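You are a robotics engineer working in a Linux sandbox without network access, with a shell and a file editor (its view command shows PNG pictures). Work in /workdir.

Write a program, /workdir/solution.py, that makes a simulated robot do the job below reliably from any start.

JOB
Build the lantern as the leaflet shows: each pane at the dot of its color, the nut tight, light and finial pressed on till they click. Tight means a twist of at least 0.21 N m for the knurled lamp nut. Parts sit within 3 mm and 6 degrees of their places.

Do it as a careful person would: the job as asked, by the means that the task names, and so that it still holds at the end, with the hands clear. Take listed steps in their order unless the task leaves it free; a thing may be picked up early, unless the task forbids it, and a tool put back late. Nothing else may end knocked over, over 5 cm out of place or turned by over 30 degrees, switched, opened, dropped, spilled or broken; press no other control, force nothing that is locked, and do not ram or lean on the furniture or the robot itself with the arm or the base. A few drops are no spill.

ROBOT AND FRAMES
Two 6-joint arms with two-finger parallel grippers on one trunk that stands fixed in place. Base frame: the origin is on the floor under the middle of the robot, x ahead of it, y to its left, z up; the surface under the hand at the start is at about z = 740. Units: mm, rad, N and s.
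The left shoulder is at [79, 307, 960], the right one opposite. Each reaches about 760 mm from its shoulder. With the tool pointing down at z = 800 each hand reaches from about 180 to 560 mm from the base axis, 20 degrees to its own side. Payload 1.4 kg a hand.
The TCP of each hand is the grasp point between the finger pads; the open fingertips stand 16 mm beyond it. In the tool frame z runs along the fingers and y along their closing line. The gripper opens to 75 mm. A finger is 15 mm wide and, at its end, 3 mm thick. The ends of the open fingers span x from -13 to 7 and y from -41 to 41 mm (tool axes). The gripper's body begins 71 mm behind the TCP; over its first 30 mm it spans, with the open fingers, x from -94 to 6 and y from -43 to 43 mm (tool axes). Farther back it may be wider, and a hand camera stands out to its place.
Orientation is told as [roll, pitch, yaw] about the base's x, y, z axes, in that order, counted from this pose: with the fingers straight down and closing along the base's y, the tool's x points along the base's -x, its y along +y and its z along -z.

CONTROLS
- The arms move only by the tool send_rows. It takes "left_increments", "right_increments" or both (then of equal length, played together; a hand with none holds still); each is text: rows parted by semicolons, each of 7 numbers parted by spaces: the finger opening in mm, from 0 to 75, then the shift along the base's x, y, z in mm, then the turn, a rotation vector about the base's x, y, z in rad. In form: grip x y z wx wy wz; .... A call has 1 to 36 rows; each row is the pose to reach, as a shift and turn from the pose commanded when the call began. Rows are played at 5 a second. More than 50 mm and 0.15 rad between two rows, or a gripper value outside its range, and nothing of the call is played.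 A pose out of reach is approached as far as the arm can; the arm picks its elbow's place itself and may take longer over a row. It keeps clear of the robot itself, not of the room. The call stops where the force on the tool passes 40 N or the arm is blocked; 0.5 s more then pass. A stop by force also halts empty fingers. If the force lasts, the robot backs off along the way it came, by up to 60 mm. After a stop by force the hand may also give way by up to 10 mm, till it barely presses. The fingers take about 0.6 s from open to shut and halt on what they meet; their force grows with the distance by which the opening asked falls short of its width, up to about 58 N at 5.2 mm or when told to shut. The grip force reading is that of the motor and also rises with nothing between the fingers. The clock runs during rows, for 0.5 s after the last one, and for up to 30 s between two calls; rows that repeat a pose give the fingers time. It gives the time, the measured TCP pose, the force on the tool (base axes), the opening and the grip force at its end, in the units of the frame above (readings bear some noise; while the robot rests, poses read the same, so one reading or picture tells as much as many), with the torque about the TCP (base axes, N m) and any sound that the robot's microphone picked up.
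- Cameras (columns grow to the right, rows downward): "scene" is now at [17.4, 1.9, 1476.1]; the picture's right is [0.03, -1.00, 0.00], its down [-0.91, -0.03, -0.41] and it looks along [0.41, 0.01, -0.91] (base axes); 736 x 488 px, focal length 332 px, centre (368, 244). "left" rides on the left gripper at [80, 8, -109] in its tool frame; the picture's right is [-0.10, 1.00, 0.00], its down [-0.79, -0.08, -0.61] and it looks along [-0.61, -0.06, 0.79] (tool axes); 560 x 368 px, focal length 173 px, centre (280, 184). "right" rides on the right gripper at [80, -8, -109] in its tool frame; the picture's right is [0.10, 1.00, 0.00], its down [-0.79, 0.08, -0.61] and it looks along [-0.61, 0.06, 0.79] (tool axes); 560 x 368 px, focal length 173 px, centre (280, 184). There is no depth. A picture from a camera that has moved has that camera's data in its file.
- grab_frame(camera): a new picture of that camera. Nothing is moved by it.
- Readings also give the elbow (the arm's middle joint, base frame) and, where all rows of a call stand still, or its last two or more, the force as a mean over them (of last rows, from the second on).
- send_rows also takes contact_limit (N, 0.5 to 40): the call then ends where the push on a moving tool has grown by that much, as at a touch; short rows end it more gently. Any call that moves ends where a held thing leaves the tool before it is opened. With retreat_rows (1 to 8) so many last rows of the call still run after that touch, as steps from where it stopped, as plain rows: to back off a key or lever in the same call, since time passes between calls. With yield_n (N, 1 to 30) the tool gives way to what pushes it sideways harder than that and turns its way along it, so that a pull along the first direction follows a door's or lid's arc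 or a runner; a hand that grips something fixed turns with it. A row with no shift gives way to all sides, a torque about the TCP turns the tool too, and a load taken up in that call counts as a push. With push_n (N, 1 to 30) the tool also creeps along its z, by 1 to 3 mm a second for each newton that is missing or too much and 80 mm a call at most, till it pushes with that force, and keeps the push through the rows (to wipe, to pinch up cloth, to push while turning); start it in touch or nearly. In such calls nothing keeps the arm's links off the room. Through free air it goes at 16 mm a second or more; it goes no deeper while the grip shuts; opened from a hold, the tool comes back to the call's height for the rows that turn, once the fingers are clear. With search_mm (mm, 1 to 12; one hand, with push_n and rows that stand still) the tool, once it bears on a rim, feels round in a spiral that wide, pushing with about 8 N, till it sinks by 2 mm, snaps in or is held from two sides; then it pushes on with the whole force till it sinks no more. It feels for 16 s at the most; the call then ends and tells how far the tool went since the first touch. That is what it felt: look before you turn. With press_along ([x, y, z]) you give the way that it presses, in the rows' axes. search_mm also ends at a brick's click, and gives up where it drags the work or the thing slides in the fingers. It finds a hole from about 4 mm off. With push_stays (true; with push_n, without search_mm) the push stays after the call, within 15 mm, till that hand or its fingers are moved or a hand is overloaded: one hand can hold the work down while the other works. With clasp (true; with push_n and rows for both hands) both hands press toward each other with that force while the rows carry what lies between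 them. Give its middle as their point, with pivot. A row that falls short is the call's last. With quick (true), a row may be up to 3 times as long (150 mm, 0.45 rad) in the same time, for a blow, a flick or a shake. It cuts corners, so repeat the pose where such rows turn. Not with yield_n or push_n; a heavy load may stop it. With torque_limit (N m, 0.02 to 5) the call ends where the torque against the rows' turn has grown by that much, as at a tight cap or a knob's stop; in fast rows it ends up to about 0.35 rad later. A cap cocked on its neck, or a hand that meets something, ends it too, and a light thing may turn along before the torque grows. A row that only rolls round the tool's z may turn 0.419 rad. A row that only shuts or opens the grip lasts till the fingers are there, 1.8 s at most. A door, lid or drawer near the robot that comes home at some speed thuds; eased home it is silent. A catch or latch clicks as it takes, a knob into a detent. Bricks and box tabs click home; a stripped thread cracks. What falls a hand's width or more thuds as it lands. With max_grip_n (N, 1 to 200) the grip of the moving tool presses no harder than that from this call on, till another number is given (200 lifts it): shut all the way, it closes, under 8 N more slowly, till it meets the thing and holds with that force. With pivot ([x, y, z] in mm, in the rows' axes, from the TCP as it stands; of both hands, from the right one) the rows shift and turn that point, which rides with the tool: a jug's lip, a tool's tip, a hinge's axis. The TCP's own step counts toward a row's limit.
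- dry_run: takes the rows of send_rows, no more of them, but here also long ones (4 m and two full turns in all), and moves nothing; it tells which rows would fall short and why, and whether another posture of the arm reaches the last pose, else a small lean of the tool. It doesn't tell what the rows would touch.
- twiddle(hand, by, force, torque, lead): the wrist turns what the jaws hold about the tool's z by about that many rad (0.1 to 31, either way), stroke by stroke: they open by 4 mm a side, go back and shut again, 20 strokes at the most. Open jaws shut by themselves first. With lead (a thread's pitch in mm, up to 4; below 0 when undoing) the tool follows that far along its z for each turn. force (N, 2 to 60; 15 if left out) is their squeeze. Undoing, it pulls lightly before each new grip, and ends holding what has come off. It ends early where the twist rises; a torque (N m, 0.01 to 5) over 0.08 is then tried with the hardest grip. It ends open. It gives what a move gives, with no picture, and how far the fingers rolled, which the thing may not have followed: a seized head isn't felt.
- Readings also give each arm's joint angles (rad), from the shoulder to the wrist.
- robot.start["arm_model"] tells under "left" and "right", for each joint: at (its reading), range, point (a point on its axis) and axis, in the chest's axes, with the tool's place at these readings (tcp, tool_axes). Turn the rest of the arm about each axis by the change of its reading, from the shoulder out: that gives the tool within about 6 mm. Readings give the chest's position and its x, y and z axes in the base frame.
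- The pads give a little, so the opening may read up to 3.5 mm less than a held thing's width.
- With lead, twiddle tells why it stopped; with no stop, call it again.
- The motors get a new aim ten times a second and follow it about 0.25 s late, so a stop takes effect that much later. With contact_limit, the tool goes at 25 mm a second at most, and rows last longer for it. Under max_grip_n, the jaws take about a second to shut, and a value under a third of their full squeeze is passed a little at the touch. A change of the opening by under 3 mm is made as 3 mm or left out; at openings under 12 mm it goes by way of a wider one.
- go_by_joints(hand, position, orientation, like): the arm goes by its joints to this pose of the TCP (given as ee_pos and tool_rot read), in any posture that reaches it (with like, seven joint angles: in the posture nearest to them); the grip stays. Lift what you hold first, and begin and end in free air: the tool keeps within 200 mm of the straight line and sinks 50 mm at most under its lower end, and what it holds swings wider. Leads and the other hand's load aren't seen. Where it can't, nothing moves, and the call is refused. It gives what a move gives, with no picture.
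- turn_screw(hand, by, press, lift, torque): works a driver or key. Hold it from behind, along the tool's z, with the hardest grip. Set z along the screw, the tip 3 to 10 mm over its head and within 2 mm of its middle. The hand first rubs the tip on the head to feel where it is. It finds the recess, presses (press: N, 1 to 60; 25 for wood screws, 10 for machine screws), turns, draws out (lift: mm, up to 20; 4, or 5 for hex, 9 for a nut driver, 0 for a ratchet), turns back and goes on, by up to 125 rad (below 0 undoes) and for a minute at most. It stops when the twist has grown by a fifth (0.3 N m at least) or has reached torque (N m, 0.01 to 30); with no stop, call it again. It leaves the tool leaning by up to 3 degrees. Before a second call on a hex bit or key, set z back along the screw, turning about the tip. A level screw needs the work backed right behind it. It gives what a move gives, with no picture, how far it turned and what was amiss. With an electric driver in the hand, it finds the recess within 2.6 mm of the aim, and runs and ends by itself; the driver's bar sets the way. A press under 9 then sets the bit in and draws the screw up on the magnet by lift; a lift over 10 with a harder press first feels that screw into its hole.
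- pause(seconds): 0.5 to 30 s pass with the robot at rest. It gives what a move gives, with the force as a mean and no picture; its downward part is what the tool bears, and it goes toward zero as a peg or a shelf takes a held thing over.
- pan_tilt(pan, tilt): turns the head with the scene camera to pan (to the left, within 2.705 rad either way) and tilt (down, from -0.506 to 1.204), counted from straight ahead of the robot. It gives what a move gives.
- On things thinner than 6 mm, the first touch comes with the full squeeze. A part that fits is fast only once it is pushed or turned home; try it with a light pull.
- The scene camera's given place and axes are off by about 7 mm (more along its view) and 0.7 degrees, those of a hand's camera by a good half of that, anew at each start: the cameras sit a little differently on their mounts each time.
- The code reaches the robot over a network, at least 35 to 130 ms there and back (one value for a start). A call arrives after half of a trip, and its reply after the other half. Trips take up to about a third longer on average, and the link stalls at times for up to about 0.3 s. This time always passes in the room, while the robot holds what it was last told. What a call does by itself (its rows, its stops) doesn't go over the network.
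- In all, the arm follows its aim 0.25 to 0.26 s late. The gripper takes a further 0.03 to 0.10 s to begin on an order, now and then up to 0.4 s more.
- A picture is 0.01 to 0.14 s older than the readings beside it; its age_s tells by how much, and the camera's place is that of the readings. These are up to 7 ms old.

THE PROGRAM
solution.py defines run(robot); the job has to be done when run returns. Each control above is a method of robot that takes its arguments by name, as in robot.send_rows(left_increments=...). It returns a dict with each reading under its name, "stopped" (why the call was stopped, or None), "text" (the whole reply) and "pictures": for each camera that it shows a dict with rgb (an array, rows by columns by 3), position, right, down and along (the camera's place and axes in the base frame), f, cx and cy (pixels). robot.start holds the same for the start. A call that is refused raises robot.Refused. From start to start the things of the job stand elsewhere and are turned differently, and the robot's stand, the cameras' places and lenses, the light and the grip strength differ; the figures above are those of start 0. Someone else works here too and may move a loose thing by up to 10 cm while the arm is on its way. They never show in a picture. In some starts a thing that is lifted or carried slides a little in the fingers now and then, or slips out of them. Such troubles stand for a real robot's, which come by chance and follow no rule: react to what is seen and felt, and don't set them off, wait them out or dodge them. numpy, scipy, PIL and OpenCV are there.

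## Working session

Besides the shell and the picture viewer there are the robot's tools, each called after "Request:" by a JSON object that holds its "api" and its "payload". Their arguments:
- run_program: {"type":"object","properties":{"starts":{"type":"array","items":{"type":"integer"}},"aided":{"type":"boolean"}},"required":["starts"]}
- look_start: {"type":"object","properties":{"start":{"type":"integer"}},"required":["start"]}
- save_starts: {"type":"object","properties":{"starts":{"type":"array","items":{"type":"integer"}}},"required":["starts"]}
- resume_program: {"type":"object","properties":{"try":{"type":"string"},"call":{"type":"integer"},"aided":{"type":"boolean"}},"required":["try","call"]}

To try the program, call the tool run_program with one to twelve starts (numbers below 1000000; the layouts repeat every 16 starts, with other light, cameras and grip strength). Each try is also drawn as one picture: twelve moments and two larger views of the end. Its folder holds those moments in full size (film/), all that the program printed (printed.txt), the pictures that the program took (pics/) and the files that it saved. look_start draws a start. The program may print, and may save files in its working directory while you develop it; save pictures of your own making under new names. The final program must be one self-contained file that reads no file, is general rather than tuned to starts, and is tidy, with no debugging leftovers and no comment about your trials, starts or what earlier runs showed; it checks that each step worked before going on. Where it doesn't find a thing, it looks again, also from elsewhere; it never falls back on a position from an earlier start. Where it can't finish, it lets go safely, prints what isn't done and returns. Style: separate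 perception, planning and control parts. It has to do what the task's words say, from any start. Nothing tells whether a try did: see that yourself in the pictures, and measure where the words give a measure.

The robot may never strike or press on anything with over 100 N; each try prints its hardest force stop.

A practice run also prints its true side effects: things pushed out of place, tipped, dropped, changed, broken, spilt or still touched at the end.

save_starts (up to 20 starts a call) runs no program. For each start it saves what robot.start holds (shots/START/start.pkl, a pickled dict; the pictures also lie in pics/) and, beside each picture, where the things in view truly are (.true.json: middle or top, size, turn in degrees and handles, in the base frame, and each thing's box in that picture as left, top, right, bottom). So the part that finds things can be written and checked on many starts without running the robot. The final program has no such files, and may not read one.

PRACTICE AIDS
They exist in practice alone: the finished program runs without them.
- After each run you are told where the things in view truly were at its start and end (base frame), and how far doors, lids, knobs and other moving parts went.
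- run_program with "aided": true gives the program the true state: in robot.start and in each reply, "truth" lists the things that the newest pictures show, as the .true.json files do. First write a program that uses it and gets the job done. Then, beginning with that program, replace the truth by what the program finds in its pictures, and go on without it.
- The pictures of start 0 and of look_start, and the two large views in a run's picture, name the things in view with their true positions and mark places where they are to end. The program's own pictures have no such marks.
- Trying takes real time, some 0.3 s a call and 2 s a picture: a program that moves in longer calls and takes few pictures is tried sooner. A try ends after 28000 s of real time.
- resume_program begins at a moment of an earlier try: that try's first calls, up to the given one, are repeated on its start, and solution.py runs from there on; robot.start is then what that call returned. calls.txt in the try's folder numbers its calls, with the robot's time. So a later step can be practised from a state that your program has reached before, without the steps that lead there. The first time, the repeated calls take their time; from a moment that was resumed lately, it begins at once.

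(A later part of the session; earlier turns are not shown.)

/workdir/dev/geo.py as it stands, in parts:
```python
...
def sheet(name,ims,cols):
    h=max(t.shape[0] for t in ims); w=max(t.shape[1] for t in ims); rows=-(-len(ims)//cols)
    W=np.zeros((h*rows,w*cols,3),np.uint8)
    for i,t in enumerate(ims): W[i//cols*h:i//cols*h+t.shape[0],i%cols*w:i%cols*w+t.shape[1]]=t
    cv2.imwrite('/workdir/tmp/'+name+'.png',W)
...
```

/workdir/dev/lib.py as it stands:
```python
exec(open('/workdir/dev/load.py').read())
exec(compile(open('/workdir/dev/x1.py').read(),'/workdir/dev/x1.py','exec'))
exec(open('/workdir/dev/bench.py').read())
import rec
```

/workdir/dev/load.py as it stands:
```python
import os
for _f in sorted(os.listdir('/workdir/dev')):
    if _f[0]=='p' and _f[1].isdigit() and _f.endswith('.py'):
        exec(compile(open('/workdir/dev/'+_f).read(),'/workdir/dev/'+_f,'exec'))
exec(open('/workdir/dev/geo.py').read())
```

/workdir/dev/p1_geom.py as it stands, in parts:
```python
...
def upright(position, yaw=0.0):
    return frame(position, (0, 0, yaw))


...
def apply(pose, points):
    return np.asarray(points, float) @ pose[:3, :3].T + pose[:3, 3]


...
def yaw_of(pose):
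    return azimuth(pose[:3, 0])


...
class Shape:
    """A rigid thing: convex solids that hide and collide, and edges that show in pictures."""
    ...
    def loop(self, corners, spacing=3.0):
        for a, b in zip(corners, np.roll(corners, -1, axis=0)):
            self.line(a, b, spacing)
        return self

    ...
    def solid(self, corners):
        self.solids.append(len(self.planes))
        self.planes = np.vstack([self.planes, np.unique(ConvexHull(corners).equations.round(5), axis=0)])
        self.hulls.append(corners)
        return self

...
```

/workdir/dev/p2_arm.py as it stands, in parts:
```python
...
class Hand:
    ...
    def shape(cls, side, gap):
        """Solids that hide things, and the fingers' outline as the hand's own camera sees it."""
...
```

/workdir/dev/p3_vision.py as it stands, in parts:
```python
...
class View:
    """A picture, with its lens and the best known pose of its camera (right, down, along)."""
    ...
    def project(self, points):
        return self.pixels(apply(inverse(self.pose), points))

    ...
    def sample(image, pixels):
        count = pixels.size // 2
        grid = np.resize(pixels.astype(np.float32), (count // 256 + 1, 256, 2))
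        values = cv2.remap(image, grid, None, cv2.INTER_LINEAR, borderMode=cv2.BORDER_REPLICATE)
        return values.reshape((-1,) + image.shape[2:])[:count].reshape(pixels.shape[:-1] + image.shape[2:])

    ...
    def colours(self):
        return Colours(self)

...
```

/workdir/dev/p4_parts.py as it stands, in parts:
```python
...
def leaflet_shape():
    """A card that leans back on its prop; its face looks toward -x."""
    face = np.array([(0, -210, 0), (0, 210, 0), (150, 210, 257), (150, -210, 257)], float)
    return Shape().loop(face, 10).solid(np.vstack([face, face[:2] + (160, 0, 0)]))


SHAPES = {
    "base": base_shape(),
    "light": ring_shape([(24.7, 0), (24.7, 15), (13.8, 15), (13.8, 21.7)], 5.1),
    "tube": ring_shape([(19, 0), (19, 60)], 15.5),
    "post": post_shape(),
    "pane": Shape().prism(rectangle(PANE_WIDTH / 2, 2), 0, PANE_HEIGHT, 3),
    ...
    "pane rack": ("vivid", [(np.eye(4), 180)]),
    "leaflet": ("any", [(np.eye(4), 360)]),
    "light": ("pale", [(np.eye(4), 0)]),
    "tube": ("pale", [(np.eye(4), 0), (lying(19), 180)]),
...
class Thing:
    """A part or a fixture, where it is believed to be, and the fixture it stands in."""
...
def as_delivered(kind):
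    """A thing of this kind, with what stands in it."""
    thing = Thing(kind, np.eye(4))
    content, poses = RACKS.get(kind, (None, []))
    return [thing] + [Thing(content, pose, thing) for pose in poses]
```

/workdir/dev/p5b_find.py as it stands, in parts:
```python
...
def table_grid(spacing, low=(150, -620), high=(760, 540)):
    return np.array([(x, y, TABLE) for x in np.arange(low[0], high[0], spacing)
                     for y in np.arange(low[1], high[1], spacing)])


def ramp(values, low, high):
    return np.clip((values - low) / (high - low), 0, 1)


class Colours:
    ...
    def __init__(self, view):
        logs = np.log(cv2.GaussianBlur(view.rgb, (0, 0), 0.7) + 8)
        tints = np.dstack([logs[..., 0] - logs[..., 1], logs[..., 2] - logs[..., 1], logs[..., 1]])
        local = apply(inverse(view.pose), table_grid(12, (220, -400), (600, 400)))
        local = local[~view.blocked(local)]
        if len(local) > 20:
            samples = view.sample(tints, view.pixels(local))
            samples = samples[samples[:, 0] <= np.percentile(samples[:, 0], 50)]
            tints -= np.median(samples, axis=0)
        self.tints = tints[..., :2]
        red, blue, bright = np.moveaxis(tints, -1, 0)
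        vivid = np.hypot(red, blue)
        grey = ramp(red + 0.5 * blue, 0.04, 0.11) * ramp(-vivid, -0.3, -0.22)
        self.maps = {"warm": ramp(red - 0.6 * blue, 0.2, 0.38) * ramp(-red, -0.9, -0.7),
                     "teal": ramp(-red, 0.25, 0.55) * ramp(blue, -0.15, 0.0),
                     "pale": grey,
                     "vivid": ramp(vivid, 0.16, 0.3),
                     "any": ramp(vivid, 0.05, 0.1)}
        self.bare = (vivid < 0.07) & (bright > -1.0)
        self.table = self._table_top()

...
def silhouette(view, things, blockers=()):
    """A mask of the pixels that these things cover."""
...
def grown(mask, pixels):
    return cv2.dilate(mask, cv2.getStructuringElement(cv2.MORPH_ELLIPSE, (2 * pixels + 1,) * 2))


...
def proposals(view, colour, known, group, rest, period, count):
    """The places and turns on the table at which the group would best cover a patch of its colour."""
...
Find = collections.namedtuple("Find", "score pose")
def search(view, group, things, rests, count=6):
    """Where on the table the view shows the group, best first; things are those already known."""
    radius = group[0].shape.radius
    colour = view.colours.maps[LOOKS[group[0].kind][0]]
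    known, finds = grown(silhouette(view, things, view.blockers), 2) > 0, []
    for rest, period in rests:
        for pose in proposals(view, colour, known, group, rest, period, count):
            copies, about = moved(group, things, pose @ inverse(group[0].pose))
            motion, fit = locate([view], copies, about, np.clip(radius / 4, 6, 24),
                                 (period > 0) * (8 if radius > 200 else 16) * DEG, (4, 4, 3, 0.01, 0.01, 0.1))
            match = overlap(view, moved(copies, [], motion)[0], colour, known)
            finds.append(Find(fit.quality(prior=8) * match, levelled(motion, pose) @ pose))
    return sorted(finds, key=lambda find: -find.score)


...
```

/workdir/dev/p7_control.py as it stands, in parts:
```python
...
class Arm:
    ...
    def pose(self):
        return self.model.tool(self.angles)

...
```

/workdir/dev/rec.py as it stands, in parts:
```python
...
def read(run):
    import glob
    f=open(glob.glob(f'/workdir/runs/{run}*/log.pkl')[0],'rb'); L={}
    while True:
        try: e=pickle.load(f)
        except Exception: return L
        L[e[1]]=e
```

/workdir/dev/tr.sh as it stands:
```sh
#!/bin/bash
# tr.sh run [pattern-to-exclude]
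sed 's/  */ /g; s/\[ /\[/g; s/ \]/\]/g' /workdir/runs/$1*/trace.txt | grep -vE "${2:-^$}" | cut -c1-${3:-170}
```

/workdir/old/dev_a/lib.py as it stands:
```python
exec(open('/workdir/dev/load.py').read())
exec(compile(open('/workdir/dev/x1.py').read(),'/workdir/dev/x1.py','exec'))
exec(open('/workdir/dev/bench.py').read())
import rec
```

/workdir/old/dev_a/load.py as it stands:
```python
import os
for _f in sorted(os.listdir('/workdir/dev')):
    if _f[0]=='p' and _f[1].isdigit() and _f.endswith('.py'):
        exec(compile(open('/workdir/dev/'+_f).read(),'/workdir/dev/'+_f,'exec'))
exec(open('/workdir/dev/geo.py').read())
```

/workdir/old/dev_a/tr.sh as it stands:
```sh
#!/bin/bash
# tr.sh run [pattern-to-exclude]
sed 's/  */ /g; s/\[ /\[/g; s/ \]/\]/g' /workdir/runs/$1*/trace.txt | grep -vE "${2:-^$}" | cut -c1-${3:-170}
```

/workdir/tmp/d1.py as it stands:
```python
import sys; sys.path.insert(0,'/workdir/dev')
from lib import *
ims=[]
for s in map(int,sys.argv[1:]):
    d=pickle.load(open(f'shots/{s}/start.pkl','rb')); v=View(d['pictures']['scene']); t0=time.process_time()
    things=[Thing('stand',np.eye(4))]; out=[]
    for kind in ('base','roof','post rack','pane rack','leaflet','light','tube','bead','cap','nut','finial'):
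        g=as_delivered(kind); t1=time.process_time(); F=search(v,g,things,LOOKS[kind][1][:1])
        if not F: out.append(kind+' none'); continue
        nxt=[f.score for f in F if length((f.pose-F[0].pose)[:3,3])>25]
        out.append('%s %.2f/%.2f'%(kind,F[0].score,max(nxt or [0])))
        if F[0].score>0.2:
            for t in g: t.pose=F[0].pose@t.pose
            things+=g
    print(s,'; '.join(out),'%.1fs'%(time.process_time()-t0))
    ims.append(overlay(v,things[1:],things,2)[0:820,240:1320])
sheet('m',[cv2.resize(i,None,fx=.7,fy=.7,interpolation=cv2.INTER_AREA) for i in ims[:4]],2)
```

View /workdir/tmp/m.png

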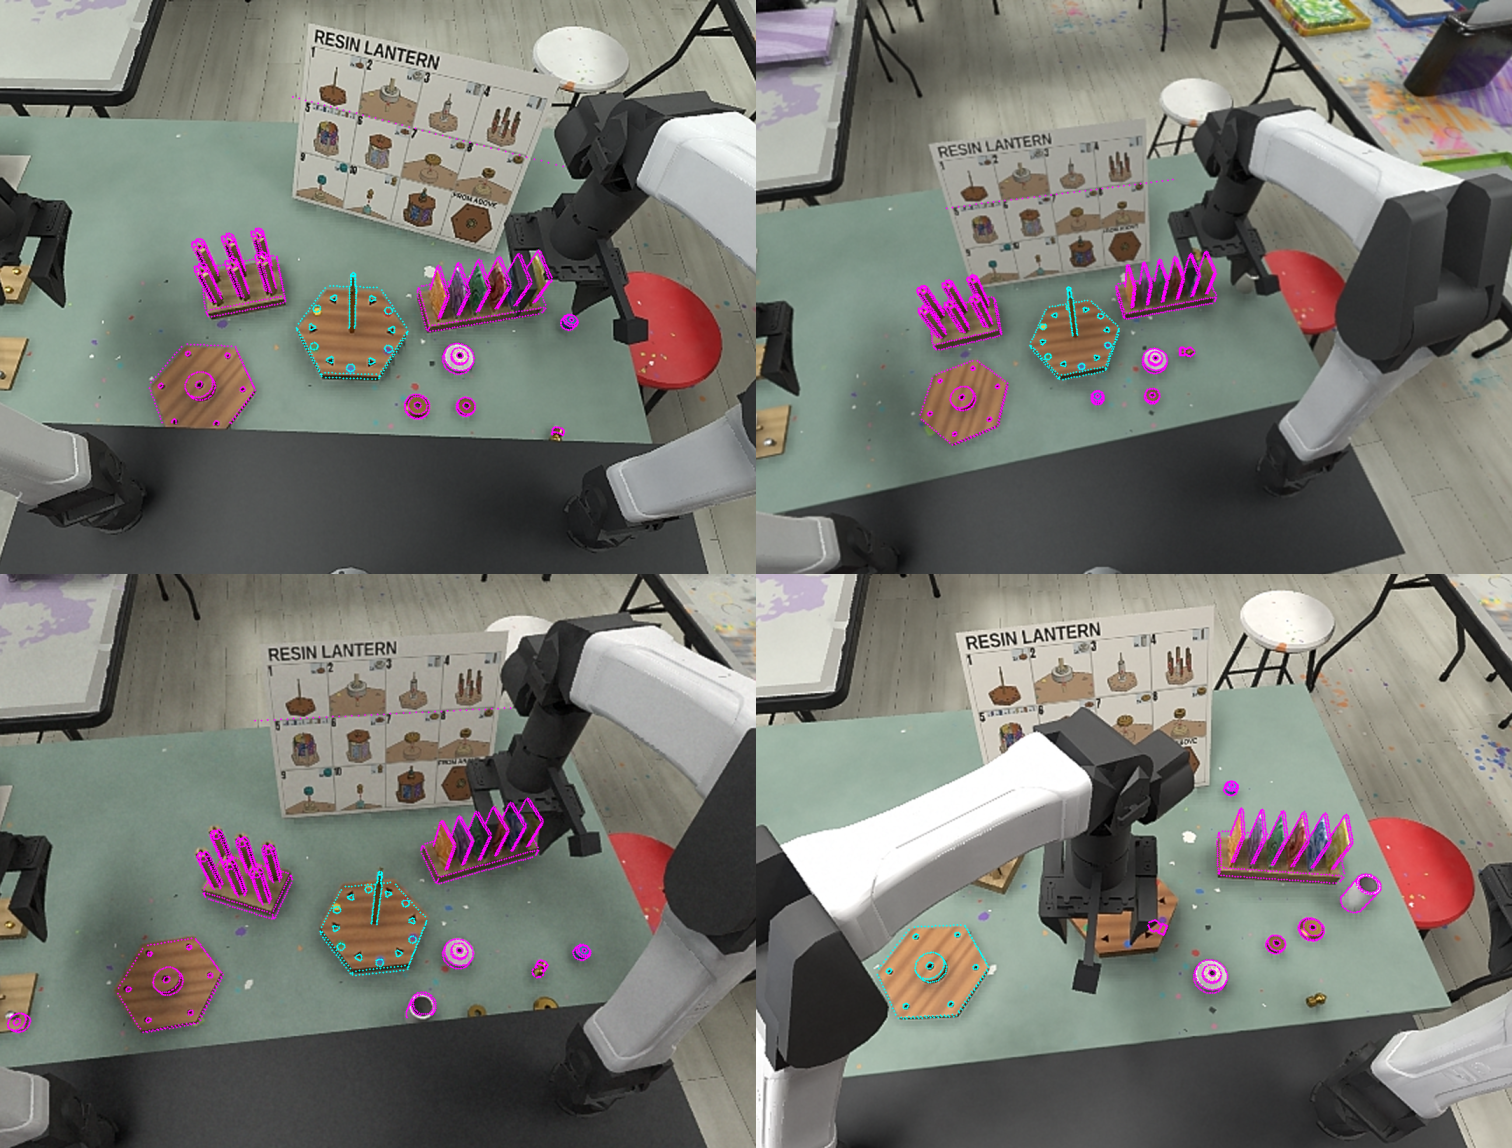

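```bash
cd /workdir; python - <<'E'
s=open('/workdir/dev/p5b_find.py').read()
s=s.replace("""    known, finds = grown(silhouette(view, things, view.blockers), 2) > 0, []
""","""    known, finds = (grown(silhouette(view, things, view.blockers), 2) > 0) | (view.colours.table == 0), []
""")
open('/workdir/dev/p5b_find.py','w').write(s)
E
python tmp/d1.py 0 1 10 6 3 9 14 5  2 4 12 7 8 11 13 15 | cut -c1-230; dev/tr.sh 021 'fit|lantern|watch|located|miss|shut|in hand' 150 | head -70
```

```text
0 base 0.73/0.12; roof 0.67/0.16; post rack 0.59/0.00; pane rack 0.33/0.21; leaflet 0.36/0.31; light 0.59/0.10; tube 0.19/0.13; bead 0.49/0.00; cap 0.61/0.14; nut 0.61/0.08; finial 0.28/0.11 6.0s
1 base 0.65/0.14; roof 0.67/0.17; post rack 0.50/0.12; pane rack 0.29/0.20; leaflet 0.30/0.13; light 0.53/0.11; tube 0.11/0.09; bead 0.42/0.00; cap 0.12/0.11; nut 0.47/0.17; finial 0.32/0.28 4.9s
10 base 0.75/0.12; roof 0.68/0.20; post rack 0.59/0.19; pane rack 0.34/0.09; leaflet 0.21/0.11; light 0.60/0.27; tube 0.34/0.10; bead 0.53/0.00; cap 0.20/0.19; nut 0.23/0.22; finial 0.53/0.19 6.0s
6 base 0.70/0.11; roof 0.62/0.14; post rack 0.51/0.00; pane rack 0.31/0.24; leaflet 0.10/0.09; light 0.60/0.19; tube 0.47/0.17; bead 0.46/0.00; cap 0.66/0.24; nut 0.52/0.23; finial 0.39/0.24 5.0s
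3 base 0.68/0.11; roof 0.62/0.14; post rack 0.53/0.12; pane rack 0.40/0.23; leaflet 0.21/0.10; light 0.54/0.20; tube 0.63/0.15; bead 0.42/0.00; cap 0.44/0.11; nut 0.52/0.12; finial 0.34/0.13 6.5s
9 base 0.74/0.11; roof 0.76/0.18; post rack 0.62/0.19; pane rack 0.43/0.22; leaflet 0.27/0.22; light 0.62/0.20; tube 0.58/0.19; bead 0.50/0.07; cap 0.54/0.20; nut 0.65/0.20; finial 0.42/0.26 5.8s
14 base 0.74/0.15; roof 0.69/0.18; post rack 0.59/0.00; pane rack 0.41/0.26; leaflet 0.29/0.14; light 0.59/0.11; tube 0.67/0.01; bead 0.44/0.00; cap 0.67/0.13; nut 0.53/0.21; finial 0.44/0.40 6.2s
5 base 0.71/0.16; roof 0.70/0.18; post rack 0.52/0.22; pane rack 0.42/0.26; leaflet 0.31/0.09; light 0.57/0.17; tube 0.56/0.08; bead 0.45/0.00; cap 0.61/0.06; nut 0.53/0.12; finial 0.38/0.11 6.8s
2 base 0.67/0.09; roof 0.65/0.15; post rack 0.52/0.00; pane rack 0.23/0.22; leaflet 0.11/0.08; light 0.55/0.20; tube 0.64/0.15; bead 0.41/0.00; cap 0.51/0.22; nut 0.58/0.20; finial 0.37/0.25 6.8s
4 base 0.69/0.10; roof 0.63/0.13; post rack 0.45/0.08; pane rack 0.34/0.20; leaflet 0.23/0.16; light 0.55/0.12; tube 0.31/0.01; bead 0.43/0.00; cap 0.50/0.10; nut 0.61/0.16; finial 0.39/0.25 5.2s
12 base 0.14/0.06; roof 0.75/0.00; post rack 0.12/0.08; pane rack 0.46/0.20; leaflet 0.08/0.07; light 0.59/0.19; tube 0.57/0.15; bead 0.46/0.00; cap 0.65/0.23; nut 0.61/0.26; finial 0.24/0.23 7.0s
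7 base 0.72/0.11; roof 0.69/0.14; post rack 0.53/0.00; pane rack 0.34/0.15; leaflet 0.27/0.22; light 0.57/0.21; tube 0.63/0.13; bead 0.47/0.00; cap 0.48/0.11; nut 0.59/0.19; finial 0.41/0.05 4.0s
8 base 0.72/0.15; roof 0.70/0.22; post rack 0.55/0.27; pane rack 0.41/0.27; leaflet 0.31/0.16; light 0.59/0.21; tube 0.67/0.02; bead 0.43/0.00; cap 0.54/0.09; nut 0.56/0.14; finial 0.45/0.06 3.6s
11 base 0.52/0.11; roof 0.71/0.07; post rack 0.10/0.09; pane rack 0.42/0.26; leaflet 0.18/0.11; light 0.60/0.18; tube 0.66/0.18; bead 0.49/0.00; cap 0.53/0.21; nut 0.48/0.24; finial 0.33/0.26 4.4s
13 base 0.76/0.08; roof 0.72/0.21; post rack 0.56/0.16; pane rack 0.27/0.09; leaflet 0.33/0.31; light 0.68/0.13; tube 0.16/0.14; bead 0.55/0.00; cap 0.63/0.14; nut 0.59/0.20; finial 0.48/0.34 3.4s
15 base 0.71/0.14; roof 0.70/0.20; post rack 0.56/0.10; pane rack 0.31/0.20; leaflet 0.14/0.11; light 0.55/0.28; tube 0.57/0.17; bead 0.41/0.05; cap 0.63/0.22; nut 0.55/0.20; finial 0.43/0.21 4.9s
[435] PLAN orange right 35.0
[449] align [-3.86 -2.17 2.79] [-3.02 0.35 -0.86]
[455] align [-2.41 2.11 -0.47] [0.22 0.23 0.52]
[461] align [0.05 -0.18 0.05] [-0.09 0.06 0.17]
[467] enter 11.05 [-0.05 -0.81 88.51] p [421.4 -9.5 936.4] F [4.4 2.8 2.] T [-0.01 0.13 -0.02] gap 3.1/58 
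[475] sank 81.3 [-0.38 -1.3 7.23] p [422.1 -9.8 855.1] F [0. 0.1 3.6] T [-0.02 0.14 -0.05] gap 3.1/58 
[478] pressed 6.49 [0.07 -0.94 0.75] p [421.7 -9.5 848.6] F [-3. -1.4 3.3] T [-0.07 0.07 0.01] gap 3.1/58 
[480] end [-1.02 -1.67 1.93]
[482] checkpoint
[482] PLAN purple right 35.0
[497] align [-1.16 -1.4 2.47] [0.04 1.28 -0.52]
[505] align [-0.76 0.95 1.33] [-0.06 -0.18 0.23]
[514] align [0.01 0.33 -0.62] [-0.05 0.02 -0.17]
[520] enter 11.73 [2.64 0.16 87.23] p [328.7 -48.8 936.6] F [-0.1 1.2 2.4] T [-0.03 -0.01 -0.05] gap 3.1/58 
[527] sank 76.31 [1.92 0.47 10.88] p [328.9 -48.3 860.3] F [-1.1 -0.2 3.7] T [-0.03 0.03 -0.07] gap 3.1/58 
[532] pressed 9.98 [1. 0.77 0.89] p [328.4 -47.7 850.3] F [-0.9 -0.3 2.6] T [-0.05 0.06 -0.01] gap 3.1/58 
[534] end [1.67 0.18 0.95]
[536] checkpoint
[536] PLAN green right 35.0
[551] align [3.5 1.75 7.42] [0.31 -0.48 0.02]
[554] align [-2.12 1.85 0.5] [0.67 -0.22 -0.8]
[560] align [-0.31 0.2 0.68] [-0.07 0.15 0.22]
[566] enter 11.37 [1.33 -0.2 88.83] p [326.6 46.6 936.8] F [-0.4 -0.2 2.7] T [-0.07 0.1 -0.02] gap 3.1/58 
[572] sank 81.58 [1.17 0.17 7.23] p [326.5 47.1 855.2] F [0. -0.7 2.2] T [-0.07 0.09 -0.03] gap 3.1/58 
[576] pressed 7.38 [0.96 0.28 -0.16] p [326.3 47.1 847.8] F [-0.4 -0.6 4.6] T [-0.13 0.23 -0.02] gap 3.1/58 
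[578] end [0.49 -1.18 0.25]
[580] checkpoint
[580] PLAN red right 35.0
[594] align [-2.9 2.73 5.77] [-0.39 1.14 -0.29]
[603] align [-0.53 0.24 0.65] [0.07 0.16 0.42]
[608] enter 10.68 [0.21 0.48 89.48] p [386.6 -53.7 936.2] F [-1.5 -0.7 2.3] T [-0.01 0.13 0.02] gap 3.1/58 
[614] sank 81.92 [1.52 0.04 7.55] p [388.2 -53.5 854.3] F [-1.2 -0.8 2.7] T [0.01 0.08 0.] gap 3.1/58 
[618] pressed 7.48 [1.57 -0.3 0.07] p [388.4 -53.7 846.8] F [-1.1 -0.6 5.4] T [-0.01 0.11 -0.06] gap 3.1/59 
[620] end [1.34 -1.06 -0.2]
[622] checkpoint
[622] PLAN blue right 35.0
[638] align [-0.68 -3.9 4.3] [-1.89 0.26 0.35]
[645] align [-0.54 -0.06 0.45] [-0.05 -0.04 0.08]
[651] enter 11.0 [0.15 -0.1 88.93] p [303.4 -5. 935.6] F [0.1 0.1 2.7] T [-0.02 0.14 0.03] gap 3.1/58 
[659] sank 81.14 [0.8 -1.11 7.8] p [304.6 -4.5 854.5] F [-0.7 0.2 3.6] T [-0.02 0.12 0.02] gap 3.1/58 
[663] pressed 7.18 [0.8 -1.39 0.61] p [304.8 -4.5 847.3] F [-0.2 -0.1 4.8] T [-0.13 0.09 -0.02] gap 3.1/59 
[665] end [-1.65 -1.48 0.25]
[667] checkpoint
```

```bash
cd /workdir; cat > tmp/d5.py <<'E'
import sys; sys.path.insert(0,'/workdir/dev')
from lib import *
ims=[]
for s in map(int,sys.argv[1:]):
    d=pickle.load(open(f'shots/{s}/start.pkl','rb')); v=View(d['pictures']['scene'])
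    things=[Thing('stand',np.eye(4))]
    g=as_delivered('leaflet'); known=(grown(silhouette(v,things),2)>0)|(v.colours.table==0); col=v.colours.maps['any']
    P=proposals(v,col,known,g,np.eye(4),360,3); F=search(v,g,things,LOOKS['leaflet'][1])
    im=v.rgb[:,:,::-1].astype(np.uint8).copy(); im[known]//=2
    for T,c in zip(P+[F[0].pose],[(0,0,255),(0,255,255),(255,0,0),(255,0,255)]):
        cv2.polylines(im,[v.project(apply(T,g[0].shape.hulls[0][:4])).astype(np.int32)],True,c,1)
    ims.append(im[:330,100:640]); print(s,[round(f.score,2) for f in F])
sheet('m',ims,3)
E
python tmp/d5.py 0 1 10 6 3 9 14 5 2 && echo OK
```

```text
0 [0.3, 0.21, 0.16, 0.1, 0.05, 0.02]
1 [0.16, 0.12, 0.11, 0.09, 0.09, 0.04]
10 [0.21, 0.1, 0.07, 0.06, 0.06, 0.04]
6 [0.11, 0.11, 0.1, 0.09, 0.07, 0.05]
3 [0.21, 0.1, 0.09, 0.08, 0.08, 0.08]
9 [0.27, 0.15, 0.13, 0.11, 0.09, 0.04]
14 [0.16, 0.15, 0.14, 0.13, 0.12, 0.12]
5 [0.13, 0.1, 0.1, 0.08, 0.06, 0.05]
2 [0.17, 0.11, 0.11, 0.08, 0.07, 0.05]
OK
```

View /workdir/tmp/m.png

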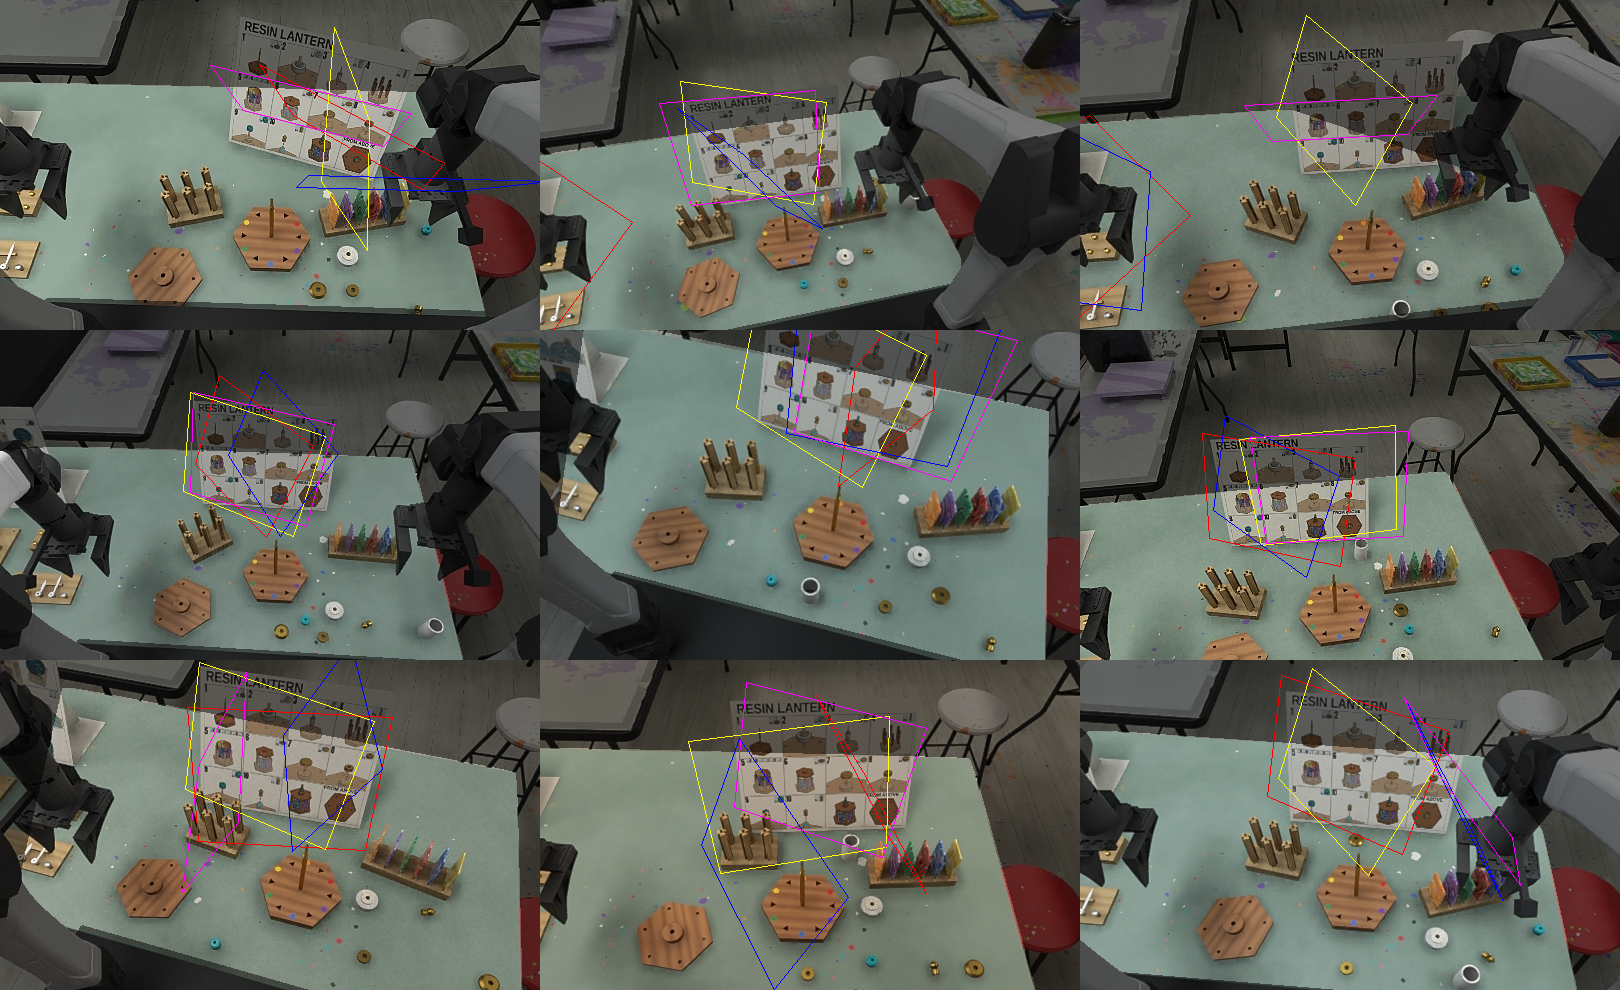

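```bash
cd /workdir; cat >> dev/p5b_find.py <<'E'


def find_leaflet(view):
    """The pose at which the leaflet's border has card inside and bare table outside, or None."""
    def border(inset):
        foot = [(0.5 * inset, y, 0.86 * inset) for y in np.linspace(-190, 190, 10)]
        return np.array(foot + [(0.5 * up, side * (210 - inset), 0.86 * up) for side in (-1, 1) for up in (20, 50, 80)])

    spots = table_grid(8, (450, -350), (800, 350))
    card, bare = view.colours.maps["pale"], view.colours.bare.astype(np.float32)
    best = Find(0.35, None)
    for yaw in np.arange(-40, 41, 2.5) * DEG:
        inside, outside = (view.project(spots[:, None] + apply(upright((0, 0, 0), yaw), border(k))) for k in (9, -9))
        merits = (view.sample(card, inside) * view.sample(bare, outside)).mean(axis=1)
        if merits.max() > best.score:
            best = Find(merits.max(), upright(spots[merits.argmax()], yaw))
    return best
E
cat > tmp/d5.py <<'E'
import sys; sys.path.insert(0,'/workdir/dev')
from lib import *
ims=[]
for s in map(int,sys.argv[1:]):
    d=pickle.load(open(f'shots/{s}/start.pkl','rb')); v=View(d['pictures']['scene']); t0=time.process_time()
    F=find_leaflet(v); im=v.rgb[:,:,::-1].astype(np.uint8).copy()
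    if F.pose is not None: cv2.polylines(im,[v.project(apply(F.pose,SHAPES['leaflet'].hulls[0][:4])).astype(np.int32)],True,(255,0,255),1)
    ims.append(im[:260,200:580]); print(s,round(F.score,2),F.pose is not None and (F.pose[:2,3],round(yaw_of(F.pose)/DEG)),'%.1f'%(time.process_time()-t0))
sheet('m',ims,4)
E
python tmp/d5.py $(seq 0 15) && echo OK
python - <<'E'
s=open('/workdir/dev/p4_parts.py').read()
s=s.replace('''    "leaflet": ("any", [(np.eye(4), 360)]),\n''','')
s=s.replace("return Shape().loop(face, 10).solid(","return Shape().solid(")
open('/workdir/dev/p4_parts.py','w').write(s)
s=open('/workdir/dev/p5b_find.py').read()
s=s.replace(''',
                     "any": ramp(vivid, 0.05, 0.1)}''','}').replace("(8 if radius > 200 else 16) * DEG","16 * DEG")
open('/workdir/dev/p5b_find.py','w').write(s)
E
```

```text
0 0.88 (array([602., -62.]), -18) 0.3
1 0.83 (array([594., -30.]), 0) 0.3
2 0.97 (array([642.,   2.]), -2) 0.4
3 1.0 (array([666., 130.]), -7) 0.4
4 0.86 (array([658., 218.]), -2) 0.3
5 0.73 (array([650., -30.]), 2) 0.3
6 0.94 (array([674.,  58.]), 0) 0.3
7 0.81 (array([634.,   2.]), 5) 0.3
8 0.81 (array([610., 122.]), 0) 0.3
9 0.94 (array([666.,  34.]), -5) 0.3
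10 0.84 (array([ 626., -158.]), -2) 0.4
11 0.43 (array([650., 242.]), -15) 0.3
12 0.47 (array([ 578., -142.]), 35) 0.3
13 0.84 (array([634.,   2.]), 15) 0.3
14 0.81 (array([626., 162.]), 5) 0.3
15 0.98 (array([642., 106.]), -10) 0.3
OK
```

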